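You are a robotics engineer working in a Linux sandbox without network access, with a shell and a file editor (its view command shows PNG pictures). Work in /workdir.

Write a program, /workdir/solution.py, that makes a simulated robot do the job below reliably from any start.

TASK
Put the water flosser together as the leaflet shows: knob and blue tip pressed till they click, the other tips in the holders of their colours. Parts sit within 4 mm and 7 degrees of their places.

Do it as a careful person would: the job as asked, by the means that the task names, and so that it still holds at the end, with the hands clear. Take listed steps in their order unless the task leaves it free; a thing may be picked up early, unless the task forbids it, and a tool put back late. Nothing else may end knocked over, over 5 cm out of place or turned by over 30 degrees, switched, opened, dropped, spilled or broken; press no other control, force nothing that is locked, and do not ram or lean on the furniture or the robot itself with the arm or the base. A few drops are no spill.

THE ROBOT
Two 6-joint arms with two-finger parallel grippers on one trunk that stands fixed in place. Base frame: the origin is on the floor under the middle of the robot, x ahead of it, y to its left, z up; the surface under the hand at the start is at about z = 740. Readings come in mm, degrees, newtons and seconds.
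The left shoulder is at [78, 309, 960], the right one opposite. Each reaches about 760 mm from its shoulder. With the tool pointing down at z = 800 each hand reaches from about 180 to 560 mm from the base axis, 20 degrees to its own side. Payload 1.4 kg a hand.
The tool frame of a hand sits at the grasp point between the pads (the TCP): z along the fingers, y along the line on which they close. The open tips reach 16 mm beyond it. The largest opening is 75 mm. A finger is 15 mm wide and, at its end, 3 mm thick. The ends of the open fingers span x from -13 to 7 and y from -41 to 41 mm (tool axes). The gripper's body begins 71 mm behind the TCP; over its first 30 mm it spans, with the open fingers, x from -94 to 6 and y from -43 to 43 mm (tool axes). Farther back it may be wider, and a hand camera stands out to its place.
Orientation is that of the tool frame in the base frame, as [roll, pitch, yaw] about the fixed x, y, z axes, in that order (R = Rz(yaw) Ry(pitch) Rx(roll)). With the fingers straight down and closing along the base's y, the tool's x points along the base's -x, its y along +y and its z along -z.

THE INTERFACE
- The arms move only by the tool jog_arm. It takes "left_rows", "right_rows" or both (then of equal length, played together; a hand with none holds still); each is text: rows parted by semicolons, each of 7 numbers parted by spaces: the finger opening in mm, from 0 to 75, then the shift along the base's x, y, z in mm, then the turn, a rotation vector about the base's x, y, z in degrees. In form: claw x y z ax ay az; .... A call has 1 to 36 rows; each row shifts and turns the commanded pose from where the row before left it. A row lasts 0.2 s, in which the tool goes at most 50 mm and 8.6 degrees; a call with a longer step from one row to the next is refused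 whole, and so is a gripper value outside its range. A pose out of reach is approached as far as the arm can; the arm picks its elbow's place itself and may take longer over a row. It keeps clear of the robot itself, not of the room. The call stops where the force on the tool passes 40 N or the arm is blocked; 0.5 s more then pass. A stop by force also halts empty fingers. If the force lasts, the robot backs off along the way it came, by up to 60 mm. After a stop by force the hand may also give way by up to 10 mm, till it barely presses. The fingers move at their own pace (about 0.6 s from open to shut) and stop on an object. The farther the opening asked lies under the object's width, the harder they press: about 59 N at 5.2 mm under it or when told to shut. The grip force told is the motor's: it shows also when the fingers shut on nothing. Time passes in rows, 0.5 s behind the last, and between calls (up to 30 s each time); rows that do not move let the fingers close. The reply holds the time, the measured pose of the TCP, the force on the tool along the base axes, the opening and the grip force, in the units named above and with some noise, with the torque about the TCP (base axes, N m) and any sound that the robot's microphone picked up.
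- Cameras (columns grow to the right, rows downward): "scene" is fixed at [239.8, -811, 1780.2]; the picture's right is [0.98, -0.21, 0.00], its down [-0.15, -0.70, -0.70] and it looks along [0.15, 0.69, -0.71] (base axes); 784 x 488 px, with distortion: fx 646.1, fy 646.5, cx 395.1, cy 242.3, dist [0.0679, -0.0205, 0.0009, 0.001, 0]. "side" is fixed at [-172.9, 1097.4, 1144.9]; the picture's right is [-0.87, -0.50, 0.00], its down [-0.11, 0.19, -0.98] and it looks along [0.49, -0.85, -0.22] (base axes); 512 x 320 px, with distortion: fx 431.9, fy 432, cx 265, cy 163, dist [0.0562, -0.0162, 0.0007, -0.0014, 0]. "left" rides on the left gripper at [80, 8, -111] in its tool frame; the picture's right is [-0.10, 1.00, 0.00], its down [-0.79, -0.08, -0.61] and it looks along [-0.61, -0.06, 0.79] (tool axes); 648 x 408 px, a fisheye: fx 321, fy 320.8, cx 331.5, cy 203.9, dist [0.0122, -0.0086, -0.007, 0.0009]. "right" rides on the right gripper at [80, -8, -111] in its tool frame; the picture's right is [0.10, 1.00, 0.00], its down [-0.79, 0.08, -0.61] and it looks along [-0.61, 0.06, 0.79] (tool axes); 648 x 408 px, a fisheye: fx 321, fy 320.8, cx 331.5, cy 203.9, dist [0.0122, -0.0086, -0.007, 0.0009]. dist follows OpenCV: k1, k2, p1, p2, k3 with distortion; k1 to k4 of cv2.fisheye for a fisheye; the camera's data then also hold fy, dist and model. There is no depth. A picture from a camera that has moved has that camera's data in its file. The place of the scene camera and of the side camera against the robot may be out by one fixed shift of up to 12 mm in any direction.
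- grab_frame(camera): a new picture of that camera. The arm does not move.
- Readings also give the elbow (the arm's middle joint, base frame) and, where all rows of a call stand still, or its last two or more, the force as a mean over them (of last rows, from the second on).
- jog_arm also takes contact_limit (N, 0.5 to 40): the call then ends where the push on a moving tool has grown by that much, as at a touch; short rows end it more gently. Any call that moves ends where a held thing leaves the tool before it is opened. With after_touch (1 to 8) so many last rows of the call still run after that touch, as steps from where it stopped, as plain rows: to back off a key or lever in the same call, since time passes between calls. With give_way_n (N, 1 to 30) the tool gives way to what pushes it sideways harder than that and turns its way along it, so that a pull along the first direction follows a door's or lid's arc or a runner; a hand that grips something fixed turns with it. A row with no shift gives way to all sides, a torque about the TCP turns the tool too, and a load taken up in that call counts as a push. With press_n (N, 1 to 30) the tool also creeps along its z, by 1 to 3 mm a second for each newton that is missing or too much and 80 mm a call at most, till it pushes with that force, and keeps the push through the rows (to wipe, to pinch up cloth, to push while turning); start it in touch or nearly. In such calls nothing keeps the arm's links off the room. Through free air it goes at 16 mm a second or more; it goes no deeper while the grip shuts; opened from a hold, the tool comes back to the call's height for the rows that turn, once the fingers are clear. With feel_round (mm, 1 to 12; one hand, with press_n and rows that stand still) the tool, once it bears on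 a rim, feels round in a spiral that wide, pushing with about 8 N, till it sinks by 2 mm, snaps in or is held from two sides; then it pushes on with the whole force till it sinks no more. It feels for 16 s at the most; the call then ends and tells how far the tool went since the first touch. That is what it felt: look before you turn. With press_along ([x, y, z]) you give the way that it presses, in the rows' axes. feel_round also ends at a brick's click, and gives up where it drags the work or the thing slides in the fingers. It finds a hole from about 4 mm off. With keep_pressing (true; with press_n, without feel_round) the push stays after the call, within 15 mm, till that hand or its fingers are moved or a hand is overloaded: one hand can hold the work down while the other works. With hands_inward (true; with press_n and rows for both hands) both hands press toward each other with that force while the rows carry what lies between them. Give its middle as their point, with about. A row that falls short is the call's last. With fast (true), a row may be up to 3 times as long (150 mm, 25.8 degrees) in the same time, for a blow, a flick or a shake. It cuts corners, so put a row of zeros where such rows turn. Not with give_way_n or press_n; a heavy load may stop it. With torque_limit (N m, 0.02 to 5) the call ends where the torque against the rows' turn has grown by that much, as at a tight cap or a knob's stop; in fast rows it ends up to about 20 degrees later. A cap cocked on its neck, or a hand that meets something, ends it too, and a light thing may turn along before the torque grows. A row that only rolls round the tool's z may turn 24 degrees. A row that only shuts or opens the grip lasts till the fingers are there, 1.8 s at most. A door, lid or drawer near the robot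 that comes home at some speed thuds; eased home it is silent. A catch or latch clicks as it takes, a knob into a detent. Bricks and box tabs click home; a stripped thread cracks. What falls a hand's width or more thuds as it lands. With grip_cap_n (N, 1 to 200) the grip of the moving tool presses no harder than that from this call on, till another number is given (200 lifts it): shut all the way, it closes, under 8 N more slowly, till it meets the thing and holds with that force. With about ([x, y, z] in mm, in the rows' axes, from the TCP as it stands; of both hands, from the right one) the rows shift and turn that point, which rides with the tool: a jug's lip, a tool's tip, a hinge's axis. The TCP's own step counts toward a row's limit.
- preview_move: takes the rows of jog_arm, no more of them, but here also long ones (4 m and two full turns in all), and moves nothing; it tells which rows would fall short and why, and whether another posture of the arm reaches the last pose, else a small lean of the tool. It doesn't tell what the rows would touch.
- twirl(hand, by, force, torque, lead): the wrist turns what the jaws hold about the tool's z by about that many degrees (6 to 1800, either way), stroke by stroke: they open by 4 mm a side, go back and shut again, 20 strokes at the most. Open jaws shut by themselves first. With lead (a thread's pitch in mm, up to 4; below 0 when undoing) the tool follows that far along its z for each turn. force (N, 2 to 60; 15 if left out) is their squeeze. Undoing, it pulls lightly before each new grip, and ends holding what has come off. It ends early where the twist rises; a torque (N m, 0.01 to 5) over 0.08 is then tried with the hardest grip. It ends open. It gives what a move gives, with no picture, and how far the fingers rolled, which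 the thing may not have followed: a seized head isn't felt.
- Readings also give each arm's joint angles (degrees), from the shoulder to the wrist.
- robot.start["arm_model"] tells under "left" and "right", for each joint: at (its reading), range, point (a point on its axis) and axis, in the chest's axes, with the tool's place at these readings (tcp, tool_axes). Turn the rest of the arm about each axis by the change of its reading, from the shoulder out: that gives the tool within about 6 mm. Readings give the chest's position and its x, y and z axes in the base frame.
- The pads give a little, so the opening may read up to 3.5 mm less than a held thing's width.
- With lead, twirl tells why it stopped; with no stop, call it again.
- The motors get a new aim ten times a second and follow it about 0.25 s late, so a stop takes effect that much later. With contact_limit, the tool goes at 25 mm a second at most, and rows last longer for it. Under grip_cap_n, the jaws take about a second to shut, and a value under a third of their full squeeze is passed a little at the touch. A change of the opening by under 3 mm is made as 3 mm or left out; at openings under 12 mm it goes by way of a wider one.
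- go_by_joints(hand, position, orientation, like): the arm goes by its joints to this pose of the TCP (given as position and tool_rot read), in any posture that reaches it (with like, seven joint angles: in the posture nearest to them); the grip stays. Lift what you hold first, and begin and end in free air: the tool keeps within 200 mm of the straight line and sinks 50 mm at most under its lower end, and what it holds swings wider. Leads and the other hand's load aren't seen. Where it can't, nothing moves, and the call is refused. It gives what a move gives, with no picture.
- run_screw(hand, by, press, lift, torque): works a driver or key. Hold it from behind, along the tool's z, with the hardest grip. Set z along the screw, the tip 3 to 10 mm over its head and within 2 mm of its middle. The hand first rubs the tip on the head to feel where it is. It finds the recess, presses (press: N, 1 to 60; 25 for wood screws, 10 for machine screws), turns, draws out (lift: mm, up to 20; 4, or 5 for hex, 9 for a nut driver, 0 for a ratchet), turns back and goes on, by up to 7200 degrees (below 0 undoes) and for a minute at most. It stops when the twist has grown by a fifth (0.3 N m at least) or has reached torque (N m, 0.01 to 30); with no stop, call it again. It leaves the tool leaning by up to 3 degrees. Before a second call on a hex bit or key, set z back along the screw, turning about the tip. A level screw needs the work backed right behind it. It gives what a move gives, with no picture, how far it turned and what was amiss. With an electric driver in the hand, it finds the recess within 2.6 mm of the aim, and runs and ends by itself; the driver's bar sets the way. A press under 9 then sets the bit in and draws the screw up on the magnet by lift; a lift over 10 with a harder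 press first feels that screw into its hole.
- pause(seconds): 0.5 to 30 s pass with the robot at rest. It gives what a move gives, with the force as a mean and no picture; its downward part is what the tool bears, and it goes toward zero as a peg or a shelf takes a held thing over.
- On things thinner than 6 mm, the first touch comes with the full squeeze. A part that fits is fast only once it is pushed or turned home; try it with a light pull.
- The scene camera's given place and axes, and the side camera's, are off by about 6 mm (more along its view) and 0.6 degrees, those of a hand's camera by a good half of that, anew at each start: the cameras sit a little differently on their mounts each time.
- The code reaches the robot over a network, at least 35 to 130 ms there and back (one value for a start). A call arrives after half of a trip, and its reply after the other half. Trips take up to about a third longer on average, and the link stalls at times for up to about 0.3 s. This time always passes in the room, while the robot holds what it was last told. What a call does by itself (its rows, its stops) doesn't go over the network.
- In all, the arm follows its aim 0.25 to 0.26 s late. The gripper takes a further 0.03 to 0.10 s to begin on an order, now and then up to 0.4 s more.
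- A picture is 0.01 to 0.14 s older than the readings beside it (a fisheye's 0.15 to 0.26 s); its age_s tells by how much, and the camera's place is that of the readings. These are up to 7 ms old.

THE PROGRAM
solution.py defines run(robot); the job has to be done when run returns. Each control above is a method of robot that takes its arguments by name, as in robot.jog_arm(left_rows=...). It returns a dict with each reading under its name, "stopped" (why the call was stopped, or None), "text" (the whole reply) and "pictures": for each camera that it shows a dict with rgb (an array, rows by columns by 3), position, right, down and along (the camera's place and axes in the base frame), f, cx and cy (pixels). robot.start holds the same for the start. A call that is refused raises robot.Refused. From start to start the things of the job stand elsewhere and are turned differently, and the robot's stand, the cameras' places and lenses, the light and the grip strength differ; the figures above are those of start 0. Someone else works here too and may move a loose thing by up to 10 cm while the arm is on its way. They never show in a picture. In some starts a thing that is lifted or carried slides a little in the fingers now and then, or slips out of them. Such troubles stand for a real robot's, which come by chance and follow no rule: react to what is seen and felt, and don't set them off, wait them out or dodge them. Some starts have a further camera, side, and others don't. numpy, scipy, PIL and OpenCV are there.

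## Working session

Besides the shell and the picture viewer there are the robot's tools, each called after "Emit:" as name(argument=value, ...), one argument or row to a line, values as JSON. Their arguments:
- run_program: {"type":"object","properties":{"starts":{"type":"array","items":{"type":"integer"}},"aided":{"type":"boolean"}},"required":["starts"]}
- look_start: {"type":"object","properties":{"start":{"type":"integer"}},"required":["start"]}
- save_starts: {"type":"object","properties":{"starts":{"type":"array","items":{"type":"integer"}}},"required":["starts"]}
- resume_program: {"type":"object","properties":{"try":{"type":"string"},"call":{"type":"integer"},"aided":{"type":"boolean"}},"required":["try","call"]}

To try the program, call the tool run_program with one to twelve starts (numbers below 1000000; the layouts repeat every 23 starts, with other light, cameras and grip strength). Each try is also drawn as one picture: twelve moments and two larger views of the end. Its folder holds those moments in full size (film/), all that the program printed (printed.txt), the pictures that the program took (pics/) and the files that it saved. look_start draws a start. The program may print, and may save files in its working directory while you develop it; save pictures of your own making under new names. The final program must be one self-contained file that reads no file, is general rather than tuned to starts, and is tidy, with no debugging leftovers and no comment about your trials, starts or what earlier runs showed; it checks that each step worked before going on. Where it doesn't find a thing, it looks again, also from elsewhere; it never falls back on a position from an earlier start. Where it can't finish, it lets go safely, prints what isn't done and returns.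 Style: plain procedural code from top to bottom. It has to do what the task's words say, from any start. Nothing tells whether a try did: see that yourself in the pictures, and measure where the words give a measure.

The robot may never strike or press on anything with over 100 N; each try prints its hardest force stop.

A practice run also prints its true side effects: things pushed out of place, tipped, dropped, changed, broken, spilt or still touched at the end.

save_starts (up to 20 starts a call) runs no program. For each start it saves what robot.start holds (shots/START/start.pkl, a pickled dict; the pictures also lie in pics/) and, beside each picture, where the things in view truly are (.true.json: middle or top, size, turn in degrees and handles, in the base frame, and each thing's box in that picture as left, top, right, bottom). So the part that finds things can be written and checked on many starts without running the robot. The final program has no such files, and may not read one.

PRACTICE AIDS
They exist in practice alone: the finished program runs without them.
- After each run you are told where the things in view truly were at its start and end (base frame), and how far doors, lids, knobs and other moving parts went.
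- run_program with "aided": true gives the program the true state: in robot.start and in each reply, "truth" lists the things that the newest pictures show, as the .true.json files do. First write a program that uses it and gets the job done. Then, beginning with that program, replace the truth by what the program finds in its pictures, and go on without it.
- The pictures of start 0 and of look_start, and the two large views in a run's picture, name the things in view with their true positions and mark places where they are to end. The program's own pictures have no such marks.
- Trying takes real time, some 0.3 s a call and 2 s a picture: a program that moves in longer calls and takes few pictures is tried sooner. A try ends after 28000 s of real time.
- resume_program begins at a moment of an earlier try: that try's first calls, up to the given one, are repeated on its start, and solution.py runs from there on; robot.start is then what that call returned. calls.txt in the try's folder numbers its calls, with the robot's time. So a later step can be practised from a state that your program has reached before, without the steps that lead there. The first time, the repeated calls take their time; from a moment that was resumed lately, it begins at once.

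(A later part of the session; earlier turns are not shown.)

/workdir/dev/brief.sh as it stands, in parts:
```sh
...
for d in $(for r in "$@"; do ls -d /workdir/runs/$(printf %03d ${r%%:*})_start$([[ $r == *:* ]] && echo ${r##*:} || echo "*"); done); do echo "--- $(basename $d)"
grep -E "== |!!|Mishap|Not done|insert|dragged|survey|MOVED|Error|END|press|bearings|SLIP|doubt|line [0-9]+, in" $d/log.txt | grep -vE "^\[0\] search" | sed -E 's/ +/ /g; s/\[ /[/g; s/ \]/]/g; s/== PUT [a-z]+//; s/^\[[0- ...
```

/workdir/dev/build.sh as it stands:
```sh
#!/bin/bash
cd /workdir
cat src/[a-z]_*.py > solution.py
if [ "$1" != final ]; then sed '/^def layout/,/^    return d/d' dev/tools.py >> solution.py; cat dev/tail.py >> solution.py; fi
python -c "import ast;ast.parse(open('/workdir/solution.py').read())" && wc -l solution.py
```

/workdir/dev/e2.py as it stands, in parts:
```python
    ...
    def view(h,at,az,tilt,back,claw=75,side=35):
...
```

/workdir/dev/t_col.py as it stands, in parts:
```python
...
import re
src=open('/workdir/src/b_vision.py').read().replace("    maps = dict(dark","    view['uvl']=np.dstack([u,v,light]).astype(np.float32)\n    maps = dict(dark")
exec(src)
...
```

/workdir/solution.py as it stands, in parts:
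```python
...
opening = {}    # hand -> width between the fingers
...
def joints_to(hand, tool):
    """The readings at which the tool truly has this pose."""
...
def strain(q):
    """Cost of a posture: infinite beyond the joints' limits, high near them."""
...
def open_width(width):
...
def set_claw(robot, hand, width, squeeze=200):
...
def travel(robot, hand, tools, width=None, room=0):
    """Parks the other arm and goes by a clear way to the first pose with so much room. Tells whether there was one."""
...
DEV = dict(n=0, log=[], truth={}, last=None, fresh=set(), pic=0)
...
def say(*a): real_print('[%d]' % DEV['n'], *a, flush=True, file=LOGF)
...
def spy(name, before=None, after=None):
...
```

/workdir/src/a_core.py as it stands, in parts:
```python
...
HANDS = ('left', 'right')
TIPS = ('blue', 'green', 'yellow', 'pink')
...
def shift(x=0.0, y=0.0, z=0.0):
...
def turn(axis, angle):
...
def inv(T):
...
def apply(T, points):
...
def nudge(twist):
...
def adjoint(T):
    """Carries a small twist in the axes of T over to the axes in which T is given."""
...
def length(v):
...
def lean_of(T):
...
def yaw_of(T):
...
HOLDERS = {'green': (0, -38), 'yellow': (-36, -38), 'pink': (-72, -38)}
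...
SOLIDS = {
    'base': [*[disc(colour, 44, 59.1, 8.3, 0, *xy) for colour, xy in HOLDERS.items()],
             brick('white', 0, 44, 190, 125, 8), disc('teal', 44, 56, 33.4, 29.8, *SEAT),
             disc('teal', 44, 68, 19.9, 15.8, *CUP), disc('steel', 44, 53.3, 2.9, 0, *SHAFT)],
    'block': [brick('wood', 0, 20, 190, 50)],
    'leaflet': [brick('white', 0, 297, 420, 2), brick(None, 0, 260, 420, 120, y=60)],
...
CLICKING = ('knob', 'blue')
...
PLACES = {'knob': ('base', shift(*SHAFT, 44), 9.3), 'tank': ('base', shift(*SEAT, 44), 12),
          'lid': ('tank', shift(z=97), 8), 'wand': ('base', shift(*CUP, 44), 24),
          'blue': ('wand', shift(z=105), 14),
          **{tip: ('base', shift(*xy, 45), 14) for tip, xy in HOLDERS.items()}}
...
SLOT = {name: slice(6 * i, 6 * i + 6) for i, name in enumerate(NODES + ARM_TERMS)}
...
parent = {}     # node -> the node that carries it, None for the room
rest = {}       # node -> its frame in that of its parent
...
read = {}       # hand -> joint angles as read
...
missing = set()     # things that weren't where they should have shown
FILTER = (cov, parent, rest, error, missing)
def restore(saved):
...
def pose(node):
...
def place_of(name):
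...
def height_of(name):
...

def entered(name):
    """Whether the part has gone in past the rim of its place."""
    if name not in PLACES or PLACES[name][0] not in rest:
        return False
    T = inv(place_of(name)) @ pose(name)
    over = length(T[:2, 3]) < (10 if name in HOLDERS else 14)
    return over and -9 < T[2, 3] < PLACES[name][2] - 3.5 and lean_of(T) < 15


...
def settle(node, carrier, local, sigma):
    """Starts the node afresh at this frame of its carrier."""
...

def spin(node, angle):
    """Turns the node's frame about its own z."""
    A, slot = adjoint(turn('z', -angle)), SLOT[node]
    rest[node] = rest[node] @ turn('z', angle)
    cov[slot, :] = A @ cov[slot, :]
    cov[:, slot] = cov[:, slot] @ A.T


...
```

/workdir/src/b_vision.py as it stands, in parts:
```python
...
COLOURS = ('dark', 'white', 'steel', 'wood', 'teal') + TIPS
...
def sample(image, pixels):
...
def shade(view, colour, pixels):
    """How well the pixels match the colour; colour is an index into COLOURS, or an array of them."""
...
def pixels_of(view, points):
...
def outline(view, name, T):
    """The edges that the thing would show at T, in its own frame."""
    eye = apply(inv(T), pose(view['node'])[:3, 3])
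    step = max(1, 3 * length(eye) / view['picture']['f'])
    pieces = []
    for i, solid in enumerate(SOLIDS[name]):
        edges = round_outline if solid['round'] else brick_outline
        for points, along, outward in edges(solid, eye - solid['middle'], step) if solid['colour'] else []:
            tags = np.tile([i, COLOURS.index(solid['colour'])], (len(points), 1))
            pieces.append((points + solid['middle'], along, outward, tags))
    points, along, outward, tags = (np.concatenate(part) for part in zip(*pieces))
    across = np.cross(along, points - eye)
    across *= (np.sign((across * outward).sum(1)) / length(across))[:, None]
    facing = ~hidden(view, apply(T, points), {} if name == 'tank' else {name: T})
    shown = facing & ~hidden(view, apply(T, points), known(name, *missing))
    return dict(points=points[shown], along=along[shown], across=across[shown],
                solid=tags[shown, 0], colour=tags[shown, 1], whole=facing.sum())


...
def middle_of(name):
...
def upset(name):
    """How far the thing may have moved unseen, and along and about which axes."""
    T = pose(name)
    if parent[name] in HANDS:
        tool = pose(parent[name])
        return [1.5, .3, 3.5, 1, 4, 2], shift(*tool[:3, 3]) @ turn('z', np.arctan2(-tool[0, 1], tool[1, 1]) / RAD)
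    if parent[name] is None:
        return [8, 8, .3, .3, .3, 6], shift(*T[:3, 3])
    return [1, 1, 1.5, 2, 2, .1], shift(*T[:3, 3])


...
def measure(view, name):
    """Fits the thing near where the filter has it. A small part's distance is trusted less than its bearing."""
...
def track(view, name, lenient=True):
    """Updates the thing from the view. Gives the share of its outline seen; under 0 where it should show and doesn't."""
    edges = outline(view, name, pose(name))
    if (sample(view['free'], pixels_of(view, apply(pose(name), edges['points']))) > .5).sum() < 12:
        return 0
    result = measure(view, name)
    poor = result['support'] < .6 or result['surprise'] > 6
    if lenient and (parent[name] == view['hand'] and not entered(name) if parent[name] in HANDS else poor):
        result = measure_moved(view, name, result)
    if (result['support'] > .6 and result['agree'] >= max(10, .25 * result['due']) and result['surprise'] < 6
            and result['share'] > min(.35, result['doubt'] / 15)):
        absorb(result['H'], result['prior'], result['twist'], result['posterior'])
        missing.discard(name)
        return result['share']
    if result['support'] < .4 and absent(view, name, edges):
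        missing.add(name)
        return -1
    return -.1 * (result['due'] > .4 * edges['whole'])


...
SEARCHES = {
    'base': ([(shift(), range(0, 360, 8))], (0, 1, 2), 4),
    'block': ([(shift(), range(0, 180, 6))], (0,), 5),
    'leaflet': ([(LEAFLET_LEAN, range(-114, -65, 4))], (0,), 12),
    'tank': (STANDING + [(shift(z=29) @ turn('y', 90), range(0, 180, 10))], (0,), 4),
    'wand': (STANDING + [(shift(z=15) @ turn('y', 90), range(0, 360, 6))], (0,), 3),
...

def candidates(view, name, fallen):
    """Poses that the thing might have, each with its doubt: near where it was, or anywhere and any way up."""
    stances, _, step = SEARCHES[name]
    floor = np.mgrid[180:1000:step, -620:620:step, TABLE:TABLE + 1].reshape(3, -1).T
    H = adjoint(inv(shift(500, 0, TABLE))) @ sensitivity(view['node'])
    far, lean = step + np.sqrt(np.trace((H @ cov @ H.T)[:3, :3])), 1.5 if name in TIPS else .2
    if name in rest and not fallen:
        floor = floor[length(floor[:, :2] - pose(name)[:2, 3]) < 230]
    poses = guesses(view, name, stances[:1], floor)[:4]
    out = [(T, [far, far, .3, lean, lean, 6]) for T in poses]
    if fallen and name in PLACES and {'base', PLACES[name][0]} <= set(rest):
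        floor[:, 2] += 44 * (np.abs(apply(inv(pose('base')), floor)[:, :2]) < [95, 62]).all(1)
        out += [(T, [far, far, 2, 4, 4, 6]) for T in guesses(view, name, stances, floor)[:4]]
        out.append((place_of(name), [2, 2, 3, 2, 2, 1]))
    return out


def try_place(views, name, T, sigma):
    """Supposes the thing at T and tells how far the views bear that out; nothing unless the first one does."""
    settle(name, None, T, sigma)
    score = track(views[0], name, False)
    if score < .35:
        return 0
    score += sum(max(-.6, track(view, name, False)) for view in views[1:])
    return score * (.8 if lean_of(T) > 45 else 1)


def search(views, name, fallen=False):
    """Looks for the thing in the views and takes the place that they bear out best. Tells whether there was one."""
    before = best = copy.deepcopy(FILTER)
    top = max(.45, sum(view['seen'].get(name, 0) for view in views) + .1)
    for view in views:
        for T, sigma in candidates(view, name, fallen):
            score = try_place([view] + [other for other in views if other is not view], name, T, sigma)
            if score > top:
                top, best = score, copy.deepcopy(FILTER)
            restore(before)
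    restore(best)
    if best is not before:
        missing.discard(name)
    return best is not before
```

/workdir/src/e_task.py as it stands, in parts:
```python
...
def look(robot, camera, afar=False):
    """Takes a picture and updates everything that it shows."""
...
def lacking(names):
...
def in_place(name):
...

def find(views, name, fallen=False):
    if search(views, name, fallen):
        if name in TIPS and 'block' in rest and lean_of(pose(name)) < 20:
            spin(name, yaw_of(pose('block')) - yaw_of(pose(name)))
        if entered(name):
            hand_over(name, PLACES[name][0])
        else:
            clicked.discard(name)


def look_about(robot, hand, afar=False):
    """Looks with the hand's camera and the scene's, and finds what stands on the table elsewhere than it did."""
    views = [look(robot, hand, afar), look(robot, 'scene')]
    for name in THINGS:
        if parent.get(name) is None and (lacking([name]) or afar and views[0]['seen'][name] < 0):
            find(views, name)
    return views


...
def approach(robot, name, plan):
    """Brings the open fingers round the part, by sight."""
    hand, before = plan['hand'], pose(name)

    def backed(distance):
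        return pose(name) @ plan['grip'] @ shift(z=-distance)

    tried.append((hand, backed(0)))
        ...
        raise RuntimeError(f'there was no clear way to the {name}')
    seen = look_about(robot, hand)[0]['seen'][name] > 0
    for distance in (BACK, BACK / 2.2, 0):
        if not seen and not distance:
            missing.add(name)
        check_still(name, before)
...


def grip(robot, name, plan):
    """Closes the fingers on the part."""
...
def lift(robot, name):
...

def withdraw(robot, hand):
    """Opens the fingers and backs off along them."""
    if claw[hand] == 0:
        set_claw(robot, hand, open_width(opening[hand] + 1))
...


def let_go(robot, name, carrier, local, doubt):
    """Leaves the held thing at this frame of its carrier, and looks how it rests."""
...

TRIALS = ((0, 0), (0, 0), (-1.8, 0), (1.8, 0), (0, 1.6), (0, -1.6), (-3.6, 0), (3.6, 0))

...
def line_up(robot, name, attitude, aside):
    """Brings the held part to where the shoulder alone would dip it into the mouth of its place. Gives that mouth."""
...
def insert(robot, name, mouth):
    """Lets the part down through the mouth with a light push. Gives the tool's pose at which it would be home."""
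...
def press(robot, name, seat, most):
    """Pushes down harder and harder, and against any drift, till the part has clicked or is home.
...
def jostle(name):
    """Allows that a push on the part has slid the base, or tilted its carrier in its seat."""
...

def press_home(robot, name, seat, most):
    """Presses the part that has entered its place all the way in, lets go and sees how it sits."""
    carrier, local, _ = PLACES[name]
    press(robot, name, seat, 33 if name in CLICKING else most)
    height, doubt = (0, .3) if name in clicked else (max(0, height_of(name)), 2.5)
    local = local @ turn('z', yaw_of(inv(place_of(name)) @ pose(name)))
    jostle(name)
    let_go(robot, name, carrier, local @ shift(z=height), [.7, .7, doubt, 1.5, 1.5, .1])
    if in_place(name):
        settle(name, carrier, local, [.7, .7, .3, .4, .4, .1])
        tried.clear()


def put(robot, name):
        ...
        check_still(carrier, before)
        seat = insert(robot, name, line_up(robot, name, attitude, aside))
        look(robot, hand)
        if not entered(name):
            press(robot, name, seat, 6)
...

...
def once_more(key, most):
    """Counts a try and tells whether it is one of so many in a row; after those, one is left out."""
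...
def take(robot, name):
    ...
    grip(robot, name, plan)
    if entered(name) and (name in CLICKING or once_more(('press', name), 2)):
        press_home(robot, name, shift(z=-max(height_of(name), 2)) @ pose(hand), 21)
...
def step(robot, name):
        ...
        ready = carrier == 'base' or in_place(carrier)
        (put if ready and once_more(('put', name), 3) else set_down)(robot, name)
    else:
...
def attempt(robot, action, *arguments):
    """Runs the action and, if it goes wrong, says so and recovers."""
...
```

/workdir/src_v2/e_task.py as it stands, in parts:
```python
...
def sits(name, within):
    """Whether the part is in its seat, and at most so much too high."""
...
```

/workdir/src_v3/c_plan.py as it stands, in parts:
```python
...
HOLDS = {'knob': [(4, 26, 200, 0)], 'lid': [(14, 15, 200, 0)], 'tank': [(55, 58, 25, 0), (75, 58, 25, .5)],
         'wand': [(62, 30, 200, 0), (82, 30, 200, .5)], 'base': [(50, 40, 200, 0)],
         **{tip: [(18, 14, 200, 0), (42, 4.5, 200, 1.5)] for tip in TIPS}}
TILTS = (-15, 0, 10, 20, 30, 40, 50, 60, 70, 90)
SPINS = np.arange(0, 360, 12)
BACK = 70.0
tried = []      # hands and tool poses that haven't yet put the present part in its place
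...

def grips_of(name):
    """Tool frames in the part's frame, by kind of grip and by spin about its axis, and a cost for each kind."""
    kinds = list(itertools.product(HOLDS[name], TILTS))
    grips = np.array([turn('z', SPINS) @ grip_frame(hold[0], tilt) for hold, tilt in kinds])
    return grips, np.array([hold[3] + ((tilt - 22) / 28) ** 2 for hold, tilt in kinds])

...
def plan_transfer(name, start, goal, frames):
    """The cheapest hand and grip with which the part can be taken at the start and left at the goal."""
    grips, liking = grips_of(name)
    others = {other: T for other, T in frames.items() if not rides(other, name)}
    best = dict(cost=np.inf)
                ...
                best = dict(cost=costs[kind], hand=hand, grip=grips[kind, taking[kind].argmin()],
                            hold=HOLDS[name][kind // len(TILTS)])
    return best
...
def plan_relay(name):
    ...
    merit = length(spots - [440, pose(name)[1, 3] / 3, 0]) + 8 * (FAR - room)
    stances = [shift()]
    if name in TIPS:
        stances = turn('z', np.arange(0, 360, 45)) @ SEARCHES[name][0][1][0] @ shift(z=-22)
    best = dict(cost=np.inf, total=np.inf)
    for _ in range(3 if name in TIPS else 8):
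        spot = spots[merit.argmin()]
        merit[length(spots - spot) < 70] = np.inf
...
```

```bash
cd /workdir; python - <<'E'
def edit(p,*pairs):
    s=open(p).read()
    for a,b in pairs:
        assert s.count(a)==1,(p,a,s.count(a)); s=s.replace(a,b)
    open(p,'w').write(s)
edit('src/a_core.py',
('''    over = length(T[:2, 3]) < (10 if name in HOLDERS else 14)
''','''    over = length(T[:2, 3]) < (6 if name == 'knob' else 10 if name in HOLDERS else 14)
'''),
('''def spin(node, angle):
    """Turns the node's frame about its own z."""
    A, slot = adjoint(turn('z', -angle)), SLOT[node]
    rest[node] = rest[node] @ turn('z', angle)
''','''def reframe(node, T):
    """Takes T, given in the node's frame, as its frame from now on."""
    A, slot = adjoint(inv(T)), SLOT[node]
    rest[node] = rest[node] @ T
'''),
('''def entered(name):''','''def fallen(T):
    return lean_of(T) > 45


def entered(name):'''))
edit('src/b_vision.py',
('''    pieces = []
    for i, solid in enumerate(SOLIDS[name]):
''','''    pieces = []
    cupped = name == 'wand' and parent.get(name) == 'base'      # then the gap round it would pass for its ring
    for i, solid in enumerate(SOLIDS[name][:2] if cupped else SOLIDS[name]):
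'''),
('''    if lenient and (parent[name] == view['hand'] and not entered(name) if parent[name] in HANDS else poor):
        result''','''    if parent[name] in HANDS:
        suspect = parent[name] == view['hand'] and not entered(name)
    else:
        suspect = poor and (parent[name] is None or view['hand'] in HANDS)
    if lenient and suspect:
        result'''),
('''def candidates(view, name, fallen):
    """Poses that the thing might have, each with its doubt: near where it was, or anywhere and any way up."""
''','''def candidates(view, name, anywhere):
    """Poses that the thing might have, each with its doubt. A part that has been lost may also have fallen."""
'''),
('''    if name in rest and not fallen:
        floor = floor[length(floor[:, :2] - pose(name)[:2, 3]) < 230]''','''    if name in rest and not anywhere:
        floor = floor[length(floor[:, :2] - pose(name)[:2, 3]) < 250]'''),
('''    if fallen and name in PLACES and {'base', PLACES[name][0]} <= set(rest):''','''    if name in PLACES and {name, 'base', PLACES[name][0]} <= set(rest):'''),
('''    return score * (.8 if lean_of(T) > 45 else 1)''','''    return score * (.8 if fallen(T) else 1)'''),
('''def search(views, name, fallen=False):''','''def search(views, name, anywhere):'''),
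('''candidates(view, name, fallen):
            score''','''candidates(view, name, anywhere):
            score'''),
('''    return best is not before
''','''    return best is not before


def dark_spot(view, point):
    """How much darker the picture is at about this point than a little way round it."""
    axes, steel = pose(view['node'])[:3, :2].T, COLOURS.index('steel')
    near = point + np.mgrid[-4:5, -4:5].reshape(2, -1).T @ axes
    inner, outer = pixels_of(view, near), pixels_of(view, near[:, None] + 11 * np.vstack([axes, -axes]))
    depth = shade(view, steel, inner) - np.sort(shade(view, steel, outer), 1)[:, 2]
    return (depth * sample(view['free'], outer).min(1)).max()


def check_tank_ends(views):
    """The bottom of a lying tank is the end with the dark valve."""
    ends = apply(pose('tank'), np.array([[0, 0, 3.8], [0, 0, 102.8]]))
    bottom, top = (sum(dark_spot(view, end) for view in views) for end in ends)
    if top > bottom + .1:
        reframe('tank', shift(z=106.6) @ turn('x', 180))


def check_lid(views):
    """Tries whether the lid rests with one side on the tank's rim, and keeps that if it fits much better."""
    before, (carrier, local, rim), found = copy.deepcopy(FILTER), PLACES['lid'], []
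    for T in [local, *local @ turn('z', np.arange(0, 360, 45)) @ shift(2, 0, rim / 2) @ turn('y', -9)]:
        settle('lid', carrier, T, [1, 1, .5, 1.5, 1.5, .1])
        fits = [measure(view, 'lid') for view in views]
        found.append((sum(result['agree'] for result in fits), T @ nudge(fits[0]['twist'])))
    restore(before)
    score, T = max(found, key=lambda option: option[0])
    if score > 1.2 * found[0][0] and lean_of(T) > 6:
        settle('lid', carrier, T, [1, 1, 1, 1.5, 1.5, .1])
'''))
edit('src/c_plan.py',
('''TILTS = (-15, 0, 10, 20, 30, 40, 50, 60, 70, 90)
''','''TILTS = (-15, 0, 10, 20, 30, 40, 50, 60, 70, 90)
SIDE_TILTS = (-90, -70, -55, -40, 40, 50, 60, 70, 80, 90)     # for a part that lies or is to lie
'''),
('''def grips_of(name):''','''def grips_of(name, tilts=TILTS):'''),
('''itertools.product(HOLDS[name], TILTS))''','''itertools.product(HOLDS[name], tilts))'''),
('''    return grips, np.array([hold[3] + ((tilt - 22) / 28) ** 2 for hold, tilt in kinds])''',
'''    return grips, np.array([hold[3] + min(((tilt - 22) / 28) ** 2, 6) for hold, tilt in kinds])'''),
('''    grips, liking = grips_of(name)
    others''','''    tilts = SIDE_TILTS if fallen(start) or fallen(goal) else TILTS
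    grips, liking = grips_of(name, tilts)
    others'''),
('''HOLDS[name][kind // len(TILTS)]''','''HOLDS[name][kind // len(tilts)]'''),
('''    stances = [shift()]
    if name in TIPS:
        stances = turn('z', np.arange(0, 360, 45)) @ SEARCHES[name][0][1][0] @ shift(z=-22)
    best = dict(cost=np.inf, total=np.inf)
    for _ in range(3 if name in TIPS else 8):
''','''    stances = [] if name in TIPS else [shift()]
    if name in TIPS or name != 'lid' and fallen(pose(name)):
        stances += list(turn('z', np.arange(0, 360, 45)) @ SEARCHES[name][0][1][0] @ shift(*-middle_of(name)))
    best = dict(cost=np.inf, total=np.inf)
    for _ in range(8 if len(stances) == 1 else 3):
'''))
edit('src/e_task.py',
('''def find(views, name, fallen=False):
    if search(views, name, fallen):''','''def find(views, name, anywhere=False):
    if search(views, name, anywhere):'''),
('''            spin(name, yaw_of(pose('block')) - yaw_of(pose(name)))''','''            reframe(name, turn('z', yaw_of(pose('block')) - yaw_of(pose(name))))'''),
('''(lacking([name]) or afar and views[0]['seen'][name] < 0):
            find(views, name)
''','''(lacking([name]) or views[0]['seen'][name] < 0):
            find(views, name)
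    if 'tank' in rest and parent['tank'] is None and fallen(pose('tank')):
        check_tank_ends(views)
'''),
('''    seen = look_about(robot, hand)[0]['seen'][name] > 0
''','''    seen = look_about(robot, hand)[0]['seen'][name] > 0
'''),
('''    withdraw(robot, hand)
    look_about(robot, hand)
''','''    withdraw(robot, hand)
    return look_about(robot, hand)
'''),
('''def press_home(robot, name, seat, most):
    """Presses the part that has entered its place all the way in, lets go and sees how it sits."""
    carrier, local, _ = PLACES[name]
    press(robot, name, seat, 33 if name in CLICKING else most)
    height, doubt = (0, .3) if name in clicked else (max(0, height_of(name)), 2.5)
    local = local @ turn('z', yaw_of(inv(place_of(name)) @ pose(name)))
    jostle(name)
    let_go(robot, name, carrier, local @ shift(z=height), [.7, .7, doubt, 1.5, 1.5, .1])
    if in_place(name):
        settle(name, carrier, local, [.7, .7, .3, .4, .4, .1])
        tried.clear()
''','''def upright_in_place(name):
    """The part's frame in its carrier, were it home as it is turned now."""
    return PLACES[name][1] @ turn('z', yaw_of(inv(place_of(name)) @ pose(name)))


def press_home(robot, name, seat, most):
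    """Presses the part that has entered its place all the way in, lets go and sees how it sits."""
    carrier = PLACES[name][0]
    press(robot, name, seat, 33 if name in CLICKING else most)
    height, doubt = (0, .3) if name in clicked else (max(0, height_of(name)), 2.5)
    local = upright_in_place(name)
    jostle(name)
    if parent[carrier] == 'base':
        settle(carrier, 'base', upright_in_place(carrier), SEATED)
    views = let_go(robot, name, carrier, local @ shift(z=height), [.7, .7, doubt, 1.5, 1.5, .1])
    if name == 'lid':
        check_lid(views)
    if in_place(name):
        settle(name, carrier, local, SEATED)
        tried.clear()
        if name not in clicked and max(view['seen'][name] for view in views) <= 0:
            missing.add(name)
'''),
('''TRIALS = (''','''SEATED = [.7, .7, .3, .4, .4, .1]      # the doubt about a part that is home
TRIALS = ('''),
('''        seat = insert(robot, name, line_up(robot, name, attitude, aside))
        look(robot, hand)
''','''        mouth = line_up(robot, name, attitude, aside)
        if lean_of(inv(place_of(name) @ attitude) @ pose(name)) > 8:
            mouth = line_up(robot, name, attitude, aside)
        seat = insert(robot, name, mouth)
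        look(robot, hand)
'''),
('''    if entered(name) and (name in CLICKING or once_more(('press', name), 2)):''','''    if entered(name) and once_more(('press', name), 1):'''),
('''once_more(('put', name), 3)''','''once_more(('put', name), 2)'''))
E
sed -i 's/python -c/python -W error -c/' dev/build.sh; grep -n "spin\b\|spin(" src/*.py dev/tail.py dev/tools.py; grep -n "fallen" src/*.py | wc -l
```

```text
src/c_plan.py:133:    """Tool frames in the part's frame, by kind of grip and by spin about its axis, and a cost for each kind."""
7
```

```bash
cd /workdir; cat > dev/sab.sh <<'E'
#!/bin/bash
# sab.sh "ORDER" "parts to drop" [tilt] : dev build that drops parts on purpose
cd /workdir; dev/build.sh > /dev/null
cat >> solution.py <<P
ORDER = tuple("$1".split()); SAB = "$2".split(); SABTILT = ${3:-30}
def sabotage(robot, name, goal):
    if name in SAB:
        SAB.remove(name); hand = parent[name]; rng = np.random.default_rng(int(abs(robot.start['left_position'][0] * 10)) + len(SAB))
        for _ in range(60):
            a = rng.uniform(0, 6.28); P = shift(*pose(hand)[:3, 3]); d = (goal - pose(name))[:3, 3] * [1, 1, 0] * rng.uniform(0, .7)
            T = shift(*d) @ shift(z=rng.uniform(10, 70)) @ P @ nudge(np.r_[0, 0, 0, SABTILT * np.cos(a), SABTILT * np.sin(a), 0]) @ inv(P) @ pose(hand)
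            if np.isfinite(strain(joints_to(hand, T))) and travel(robot, hand, [T], None, 12): break
        say('== DROP', name, pose(name)[:3, 3], lean_of(pose(name)))
        set_claw(robot, hand, open_width(opening[hand] + 8)); set_claw(robot, hand, 0)
spy('carry', sabotage)
def truly(r, x, views, name, *a):
    t = DEV.get('raw', {}).get(name)
    if t and name in rest: say('   TRUE', name, t['centre'], 'tilt', t['tilt'], 'est', apply(pose(name), np.array([0, 0, {'tank': 52.5, 'wand': 59.5, 'lid': 12, 'knob': 7.7}.get(name, 45.)])), 'axis', pose(name)[:3, 2] * 57.3) if DEV['n'] > 9 else 0
spy('find', after=truly)
P
E
chmod +x dev/sab.sh; sed -i 's/SLIP|doubt|/SLIP|doubt|   TRUE|/' dev/brief.sh; dev/sab.sh "tank wand green" "tank wand green"; python -c "import ast;ast.parse(open('/workdir/solution.py').read())"
```

```text
Exception ignored in: <_io.FileIO name='/workdir/solution.py' mode='rb' closefd=True>
Traceback (most recent call last):
  File "<string>", line 1, in <module>
ResourceWarning: unclosed file <_io.TextIOWrapper name='/workdir/solution.py' mode='r' encoding='UTF-8'>
```

Emit:
run_program(
  starts=[0,1,5,20],
  aided=true,
)

```text
start 0: the program ran to its end; ended at 309 s after 169 calls; force stops 0; side effects: none; picture: runs/026_start0/film.png
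truly, at the start (base frame, mm): flosser base middle [337.0, 338.0, 774.0], turned 83.0 degrees; flosser tank middle [441.0, 100.0, 792.0], turned 16.0 degrees; flosser tank lid middle [470.0, -248.0, 752.0], turned -35.0 degrees; flosser wand middle [641.0, 210.0, 799.0], turned 132.0 degrees; pink flosser tip middle [465.0, 267.0, 792.0], turned -121.0 degrees; yellow flosser tip middle [535.0, 383.0, 792.0], turned -121.0 degrees; green flosser tip middle [489.0, 306.0, 792.0], turned -121.0 degrees; pressure knob middle [570.0, 151.0, 748.0], turned 141.0 degrees; blue flosser tip middle [512.0, 344.0, 792.0], turned -121.0 degrees; tip block middle [502.0, 324.0, 750.0], turned -121.0 degrees
truly, at the end (base frame, mm): flosser base middle [339.0, 363.0, 774.0], turned -27.0 degrees; flosser tank middle [395.0, 359.0, 836.0], turned 76.0 degrees; flosser tank lid middle [470.0, -248.0, 752.0], turned -35.0 degrees; flosser wand middle [606.0, 348.0, 755.0], turned 153.0 degrees; pink flosser tip middle [465.0, 267.0, 792.0], turned -121.0 degrees; yellow flosser tip middle [535.0, 383.0, 792.0], turned -121.0 degrees; green flosser tip middle [489.0, 306.0, 792.0], turned -121.0 degrees; pressure knob middle [570.0, 151.0, 748.0], turned 141.0 degrees; blue flosser tip middle [512.0, 344.0, 792.0], turned -121.0 degrees; tip block middle [502.0, 324.0, 750.0], turned -121.0 degrees
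Not done: wand, green

start 1: the program ran to its end; ended at 230 s after 112 calls; force stops 0; side effects: none; picture: runs/026_start1/film.png
truly, at the start (base frame, mm): flosser base middle [659.0, -39.0, 774.0], turned 89.0 degrees; flosser tank middle [438.0, -6.0, 792.0], turned 150.0 degrees; flosser tank lid middle [572.0, 136.0, 752.0], turned 51.0 degrees; flosser wand middle [664.0, 273.0, 799.0], turned 74.0 degrees; pink flosser tip middle [445.0, 331.0, 792.0], turned -80.0 degrees; yellow flosser tip middle [421.0, 464.0, 792.0], turned -80.0 degrees; green flosser tip middle [437.0, 375.0, 792.0], turned -80.0 degrees; pressure knob middle [600.0, 217.0, 748.0], turned 66.0 degrees; blue flosser tip middle [429.0, 419.0, 792.0], turned -80.0 degrees; tip block middle [435.0, 397.0, 750.0], turned -80.0 degrees
truly, at the end (base frame, mm): flosser base middle [530.0, -78.0, 774.0], turned -120.0 degrees; flosser tank middle [468.0, -6.0, 797.0], turned 166.0 degrees; flosser tank lid middle [572.0, 136.0, 752.0], turned 51.0 degrees; flosser wand middle [664.0, 273.0, 799.0], turned 74.0 degrees; pink flosser tip middle [445.0, 331.0, 792.0], turned -80.0 degrees; yellow flosser tip middle [421.0, 464.0, 792.0], turned -80.0 degrees; green flosser tip middle [437.0, 375.0, 792.0], turned -80.0 degrees; pressure knob middle [600.0, 217.0, 748.0], turned 66.0 degrees; blue flosser tip middle [429.0, 419.0, 792.0], turned -80.0 degrees; tip block middle [435.0, 397.0, 750.0], turned -80.0 degrees
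Not done: tank, wand, green

start 5: the program ran to its end; ended at 324 s after 210 calls; force stops 0; side effects: none; picture: runs/026_start5/film.png
truly, at the start (base frame, mm): flosser base middle [423.0, 122.0, 774.0], turned 159.0 degrees; flosser tank middle [366.0, -54.0, 792.0], turned 40.0 degrees; flosser tank lid middle [522.0, -162.0, 752.0], turned -167.0 degrees; flosser wand middle [432.0, 293.0, 799.0], turned 163.0 degrees; pink flosser tip middle [495.0, 317.0, 792.0], turned -95.0 degrees; yellow flosser tip middle [506.0, 451.0, 792.0], turned -95.0 degrees; green flosser tip middle [498.0, 361.0, 792.0], turned -95.0 degrees; pressure knob middle [586.0, 12.0, 748.0], turned 68.0 degrees; blue flosser tip middle [502.0, 406.0, 792.0], turned -95.0 degrees; tip block middle [502.0, 384.0, 750.0], turned -95.0 degrees
truly, at the end (base frame, mm): flosser base middle [423.0, 123.0, 774.0], turned 159.0 degrees; flosser tank middle [366.0, 120.0, 836.0], turned 23.0 degrees; flosser tank lid middle [522.0, -162.0, 752.0], turned -167.0 degrees; flosser wand middle [463.0, 84.0, 843.0], turned 175.0 degrees; pink flosser tip middle [494.0, 317.0, 792.0], turned -95.0 degrees; yellow flosser tip middle [506.0, 451.0, 792.0], turned -95.0 degrees; green flosser tip middle [537.0, 263.0, 746.0], turned 129.0 degrees; pressure knob middle [586.0, 12.0, 748.0], turned 68.0 degrees; blue flosser tip middle [502.0, 406.0, 792.0], turned -95.0 degrees; tip block middle [502.0, 384.0, 750.0], turned -95.0 degrees
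Not done: wand, green

start 20: the program ran to its end; ended at 147 s after 78 calls; force stops 0; side effects: none; picture: runs/026_start20/film.png
truly, at the start (base frame, mm): flosser base middle [569.0, 129.0, 774.0], turned -91.0 degrees; flosser tank middle [532.0, -126.0, 792.0], turned -47.0 degrees; flosser tank lid middle [519.0, -241.0, 752.0], turned 72.0 degrees; flosser wand middle [387.0, 45.0, 799.0], turned -126.0 degrees; pink flosser tip middle [389.0, 135.0, 792.0], turned -99.0 degrees; yellow flosser tip middle [411.0, 269.0, 792.0], turned -99.0 degrees; green flosser tip middle [396.0, 180.0, 792.0], turned -99.0 degrees; pressure knob middle [385.0, -119.0, 748.0], turned -169.0 degrees; blue flosser tip middle [403.0, 224.0, 792.0], turned -99.0 degrees; tip block middle [401.0, 202.0, 750.0], turned -99.0 degrees
truly, at the end (base frame, mm): flosser base middle [569.0, 129.0, 774.0], turned -91.0 degrees; flosser tank middle [539.0, -437.0, 769.0], turned -107.0 degrees; flosser tank lid middle [512.0, -243.0, 752.0], turned 71.0 degrees; flosser wand middle [330.0, 71.0, 755.0], turned -115.0 degrees; pink flosser tip middle [389.0, 135.0, 792.0], turned -99.0 degrees; yellow flosser tip middle [411.0, 269.0, 792.0], turned -99.0 degrees; green flosser tip middle [396.0, 180.0, 792.0], turned -99.0 degrees; pressure knob middle [385.0, -119.0, 748.0], turned -169.0 degrees; blue flosser tip middle [403.0, 224.0, 792.0], turned -99.0 degrees; tip block middle [401.0, 202.0, 750.0], turned -99.0 degrees
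Not done: tank, wand, green
```

```bash
cd /workdir; sed -i 's/python -W error -c/python -c/' dev/build.sh; W=2300 dev/brief.sh 26 | sed -E 's/(Mishap: no grip suited the [a-z]+ (\[[0-9]+\] survey no; )?){2,}/NOGRIP+ /g; s/ROUND\[[^]]*\]/R/g'
```

```text
--- 026_start0
[8] R [8] tank L55/20: 1.2 [23] == DROP tank [381.9 162.5 830.2] 29.463857863179268 Mishap: the tank slipped out of the left hand [28] search tank True (([492.8, 110.7, 769.2]), 91) MOVED 126 [28] TRUE tank [439.0, 137.0, 769.0] tilt 90 est [445.4 133.2 767.8] axis [-51.8 24.5 -1.5] [28] survey base:5/0 block:5/-0 leaflet:6/-0 tank:60!! wand:6 lid:5 knob:5 blue:5 green:5 yellow:5 pink:5 no; [28] base L50/10: 1.8 [46] TRUE lid [470.0, -248.0, 752.0] tilt 0 est [471.6 -249.9 751.4] axis [0.4 -0.6 57.3] [46] dragged [339.8 360.8 -29.] base:3/-0 block:2/-0 leaflet:4/-0 tank:63!! wand:3 lid:2 knob:2 blue:2 green:2 yellow:2 pink:2 no; [46] tank R75/90: 9.4 [50] search blue True (([585. , 474.7, 747.8]), 91) MOVED 149 [50] TRUE blue [512.0, 344.0, 792.0] tilt 0 est [568.9 432.7 746.6] axis [-20.5 -53.5 -1.5] [50] TRUE green [489.0, 306.0, 792.0] tilt 0 est [491.8 303.1 791.1] axis [-0.5 -0.5 57.3] [50] search yellow True (([622.4, 529.9, 746.3]), 88) MOVED 171 [50] TRUE yellow [535.0, 383.0, 792.0] tilt 0 est [601. 490.4 747.6] axis [-27.2 -50.4 1.7] [71] search blue True (([514.5, 343.3, 746.3]), 0) MOVED 149 [71] TRUE blue [512.0, 344.0, 792.0] tilt 0 est [514.4 343.1 791.3] axis [-0.1 -0.3 57.3] [71] search yellow True (([537.7, 383. , 746.3]), 1) MOVED 170 [71] TRUE yellow [535.0, 383.0, 792.0] tilt 0 est [538.3 382.7 791.3] axis [0.9 -0.4 57.3] ins [85] !! jog_arm stopped in row 5 (right hand): the arm was blocked [] pr2 OK; [91] bearings [0.1 0. 0. -0.1 0.1 -0.] [91] wand L62/30: 1.5 [119] == DROP wand [576.9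 291. 820.8] 28.896437417513457 Mishap: the wand slipped out of the left hand [124] search wand True (([582.7, 293.6, 756.5]), 91) MOVED 17 [124] TRUE wand [606.0, 348.0, 755.0] tilt 90 est [609.5 346.7 755.1] axis [25.9 51.1 -1.3] [124] survey base:4/-0 block:3/-0 leaflet:5/-0 tank:4 wand:63!! lid:3 knob:3 blue:3 green:3 yellow:3 pink:3 no; Mishap: no grip suited the wand [127] survey base:4/-0 block:3/-0 leaflet:5/-0 tank:4 wand:63!! lid:3 knob:3 blue:3 green:3 yellow:3 pink:3 no; Mishap: no grip suited the wand [130] survey base:3/-0 block:3/-0 leaflet:5/-0 tank:4 wand:63!! lid:3 knob:3 blue:3 green:3 yellow:3 pink:3 no; Mishap: no grip suited the wand [133] survey base:4/-0 block:3/-0 leaflet:5/-0 tank:4 wand:63!! lid:3 knob

--- 026_start1
[8] R [8] base R50/60: 7.8 [26] TRUE block [435.0, 397.0, 750.0] tilt 0 est [443.9 396.2 785.] axis [-0. -0. 57.3] [26] TRUE knob [600.0, 217.0, 748.0] tilt 0 est [609.2 213.4 747.6] axis [-0. -0. 57.3] [26] TRUE blue [429.0, 419.0, 792.0] tilt 0 est [439.4 417.1 791.2] axis [-0.9 -1.3 57.3] [26] TRUE green [437.0, 375.0, 792.0] tilt 0 est [448.7 373.6 791.3] axis [0.8 -0.7 57.3] [26] TRUE yellow [421.0, 464.0, 792.0] tilt 0 est [432.2 462.5 791.3] axis [0. -0.1 57.3] [26] dragged [624. -84.7 170.2] base:10/0 block:9/0 leaflet:13/0 tank:10 wand:10 lid:10 knob:10 blue:9 green:9 yellow:9 pink:9 no; [26] base R50/40: 2.3 [44] TRUE green [437.0, 375.0, 792.0] tilt 0 est [447.7 373.9 791.3] axis [0.3 -0.6 57.3] [44] dragged [538.2 -80.8 -119.9] base:9/0 block:9/0 leaflet:12/0 tank:9 wand:9 lid:9 knob:9 blue:9 green:8 yellow:8 pink:8 no; [44] tank R55/20: 1.2 [57] SLIP tank right [0.1 -0.8 -35.2] agree 54 147 [58] == DROP tank [446. 18.6 810.3] 29.68704877205111 Mishap: the tank slipped out of the right hand [64] search tank True (([539.3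, -0.6, 769.2]), 87) MOVED 101 [64] TRUE tank [468.0, -6.0, 797.0] tilt 42 est [487. 2.2 772.4] axis [-57.1 3.1 3.5] [64] survey base:8/0 block:8/0 leaflet:10/0 tank:55!! wand:9 lid:8 knob:8 blue:8 green:8 yellow:8 pink:8 no; [64] tank L55/90:12.9 [67] TRUE tank [468.0, -6.0, 797.0] tilt 42 est [482.2 -3.3 783.8] axis [55.2 3.2 -14.9] Mishap: the tank was not where it had been [67] tank L55/90:15.5 [70] TRUE tank [468.0, -6.0, 797.0] tilt 42 est [482.3 -5. 787.4] axis [54.2 4.8 -17.9] Mishap: the left hand was sent out of reach Mishap: no grip suited the tank [73] TRUE tank [468.0, -6.0, 797.0] tilt 42 est [482. -4.8 787.6] axis [53.9 5.2 -18.7] [73] survey base:8/0 block:8/0 leaflet:10/-0 tank:79!! wand:8 lid:8 knob:8 blue:7 green:7 yellow:7 pink:7 no; Mishap: no grip suited the tank [76] TRUE tank [468.0, -6.0, 797.0] tilt 42 est [481.7 -4.8 787.6] axis [53.7 5.5 -19.1] [76] survey base:8/0 block:8/0 leaflet:10/-0 tank:80!! wand:8 lid:8 knob:8 blue:8 green:7 yellow:8 pink:8 no; Mishap: no grip suited the tank [79] TRUE tank [468.0, -6.0, 797.0] tilt 42 est [481.5 -4.7 787.7] axis [53.6 5.8 -19.5] [79] survey base:8/0 block:8/0 leaflet:10/-0 tank:80!! wand:8 lid:8 knob:8 blue:8 green:8 yellow:8 pink:8 n

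--- 026_start20
[8] R [8] tank L55/40: 1.7 [26] == DROP tank [589.4 -95.5 814.6] 30.3418908932848 Mishap: the tank slipped out of the left hand [33] search tank True (([520.7, 94.8, 812.1]), 107) MOVED 216 [33] TRUE tank [539.0, -437.0, 769.0] tilt 90 est [570.1 86.1 796.5] axis [53.9 -9.5 -17.] [33] search wand True (([394.9, 48.6, 755.9]), 88) MOVED 16 [33] TRUE wand [330.0, 71.0, 755.0] tilt 90 est [341.2 74.1 757.9] axis [-51.7 24.6 2.] [33] survey base:14/0 block:12/0 leaflet:17/0 tank:537!! wand:71!! lid:23!! knob:15 blue:11 green:11 yellow:10 pink:11 no; Mishap: no grip suited the tank [36] survey base:14/0 block:12/0 leaflet:17/0 tank:534!! wand:71!! lid:23!! knob:16 blue:12 green:12 yellow:11 pink:12 no; Mishap: no grip suited the tank [39] TRUE tank [539.0, -437.0, 769.0] tilt 90 est [570.6 86.1 796.] axis [53.7 -9.5 -17.6] [39] survey base:14/0 block:12/0 leaflet:17/0 tank:537!! wand:71!! lid:18 knob:16 blue:12 green:12 yellow:11 pink:12 no; Mishap: no grip suited the tank [42] survey base:14/0 block:13/0 leaflet:17/-0 tank:535!! wand:71!! lid:17 knob:16 blue:12 green:12 yellow:11 pink:12 no; Mishap: no grip suited the tank [45] survey base:14/0 block:13/0 leaflet:17/-0 tank:534!! wand:71!! lid:17 knob:16 blue:12 green:12 yellow:11 pink:12 no; Mishap: no grip suited the tank [48] search tank True (([520.8, 96.1, 811.6]), 108) MOVED 8 [48] TRUE tank [539.0, -437.0, 769.0] tilt 90 est [570.1 87. 795.8] axis [53.7 -9.9 -17.2] [48] survey base:14/0 block:13/0 leaflet:17/0 tank:539!! wand:71!! lid:17 knob:16 blue:12 green:12 yellow:11 pink:12 no; Mishap: no grip suited the tank [51] survey base:15/0 block:13/0 leaflet:17/0 tank:535!! wand:71!! lid:18 knob:16 blue:12 green:12 yellow:11 pink:12 no; Mishap: no grip suited the tank [54] survey base:15/0 block:13/0 leaflet:17/0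 tank:535!! wand:71!! lid:17 knob:16 blue:12 green:12 yellow:12 pink:12 no; [57] search tank True (([519.3, 98.6, 811.8]), 106) MOVED 11 [57] TRUE tank [539.0, -437.0, 769.0] tilt 90 est [568.8 89.2 797.] axis [54. -10.2 -16.1] [61] R [69] TRUE green [396.0, 180.0, 792.0] tilt 0 est [409.4 185.6 790.8] axis [0. 0.9 57.3] [69] R [77] R Not done: tank, wand, green [78] END real 133 s 

--- 026_start5
[8] R [8] tank L55/20: 1.2 [25] == DROP tank [358.8 40.8 801.1] 29.076176251616065 Mishap: the tank slipped out of the left hand [32] survey base:5/-0 block:5/-0 leaflet:5/-0 tank:4 wand:4 lid:6 knob:6 blue:4 green:4 yellow:4 pink:5 no; [32] tank R55/20: 1.3 ins OK; [73] wand L62/20: 1.2 [88] == DROP wand [476.2 212.7 854.] 30.06131546475248 [89] !! jog_arm None ['heard: thud, thud'] Mishap: the wand slipped out of the left hand [93] search wand True (([434.8, 268.7, 755.3]), 90) MOVED 24 [93] TRUE wand [381.0, 298.0, 755.0] tilt 90 est [380.4 293. 755.8] axis [-52.3 23.4 0.4] [93] survey base:6/-0 block:5/0 leaflet:6/-0 tank:6 wand:65!! lid:6 knob:6 blue:4 green:4 yellow:4 pink:5 no; [93] wand L62/55:11.2 [110] TRUE yellow [506.0, 451.0, 792.0] tilt 0 est [509.5 446.9 791.1] axis [0.1 -0.5 57.3] ins OK; [133] green L42/20: 4.1 [148] == DROP green [455.9 290.5 830.9] 30.034905396835327 <thud> Mishap: the green slipped out of the left hand [153] survey base:5/-0 block:5/-0 leaflet:6/-0 tank:5 wand:5 lid:5 knob:5 blue:4 green:38!! yellow:4 pink:5 no; [153] green L42/20: 4.2 Mishap: the fingers missed the green [165] green L42/50: 5.4 [168] TRUE green [537.0, 263.0, 746.0] tilt 94 est [538.6 258.4 745.8] axis [55.4 -14.6 -0.5] Mishap: the green was not where it had been Mishap: no grip suited the green [171] survey base:6/-0 block:6/-0 leaflet:7/-0 tank:5 wand:6 lid:7 knob:7 blue:5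 green:43!! yellow:5 pink:6 no; Mishap: no grip suited the green [174] survey base:5/-0 block:6/-0 leaflet:7/-0 tank:5 wand:6 lid:6 knob:6 blue:5 green:43!! yellow:5 pink:6 no; Mishap: no grip suited the green [177] survey base:5/-0 block:6/-0 leaflet:7/-0 tank:5 wand:6 lid:6 knob:6 blue:5 green:44!! yellow:5 pink:6 no; Mishap: no grip suited the green [180] survey base:6/-0 block:6/-0 leaflet:7/-0 tank:5 wand:6 lid:7 knob:7 blue:5 green:44!! yellow:5 pink:6 no; Mishap: no grip suited the green [183] survey base:5/-0 block:5/-0 leaflet:7/-0 tank:5 wand:6 lid:7 knob:6 blue:5 green:44!! yellow:4 pink:5 no; Mishap: no grip suited the green [186] survey base:5/-0 block:5/-0 leaflet:7/-0 tank:5 wand:6 lid:7 knob:6 blue:4 green:44!! yellow:4 pink:5 no; [193] R [201] R [209] R Not done: wand, green [210] END real 286 s
```

```bash
cd /workdir; cat > dev/e_firm.py <<'E'
def experiment(robot):
    DEV['part'] = 'tank'
    grip(robot, 'tank', dict(hand='right', hold=(55, 58, 200, 0)))
    lift(robot, 'tank'); attempt(robot, put, 'tank'); say('== STEP', in_place('tank'))
E
dev/exp.sh 25:130 72 dev/e_firm.py; sed -n '70,78p' runs/025_start130/calls.txt | cut -c1-150
```

```text
70 124.0 s grab_frame
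71 126.1 s jog_arm
72 126.1 s grab_frame
73 128.2 s jog_arm
74 128.2 s grab_frame
75 130.4 s jog_arm
76 130.4 s grab_frame
77 133.9 s jog_arm
78 134.7 s go_by_joints
```

Emit:
resume_program(
  try="025_start130",
  call=72,
)

```text
start 130: the program ran to its end; ended at 134 s after 6 calls; force stops 0; side effects: none; picture: runs/027_start130/film.png
truly, at the start (base frame, mm): flosser base middle [521.0, -64.0, 774.0], turned 169.0 degrees; flosser tank middle [491.0, 99.0, 792.0], turned 158.0 degrees; flosser tank lid middle [283.0, -16.0, 752.0], turned -80.0 degrees; flosser wand middle [484.0, 308.0, 799.0], turned -119.0 degrees; pink flosser tip middle [358.0, 260.0, 792.0], turned -69.0 degrees; yellow flosser tip middle [310.0, 386.0, 792.0], turned -69.0 degrees; green flosser tip middle [342.0, 302.0, 792.0], turned -69.0 degrees; pressure knob middle [257.0, -85.0, 748.0], turned -30.0 degrees; blue flosser tip middle [326.0, 344.0, 792.0], turned -69.0 degrees; tip block middle [335.0, 324.0, 750.0], turned -69.0 degrees
truly, at the end (base frame, mm): flosser base middle [455.0, -78.0, 774.0], turned -86.0 degrees; flosser tank middle [557.0, 161.0, 769.0], turned 154.0 degrees; flosser tank lid middle [283.0, -16.0, 752.0], turned -80.0 degrees; flosser wand middle [484.0, 308.0, 799.0], turned -119.0 degrees; pink flosser tip middle [358.0, 260.0, 792.0], turned -69.0 degrees; yellow flosser tip middle [310.0, 386.0, 792.0], turned -69.0 degrees; green flosser tip middle [342.0, 302.0, 792.0], turned -69.0 degrees; pressure knob middle [422.0, -136.0, 792.0], turned -80.0 degrees; blue flosser tip middle [326.0, 344.0, 792.0], turned -69.0 degrees; tip block middle [335.0, 324.0, 750.0], turned -69.0 degrees; leaflet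 middle [771.0, 32.0, 873.0], turned -90.0 degrees
```

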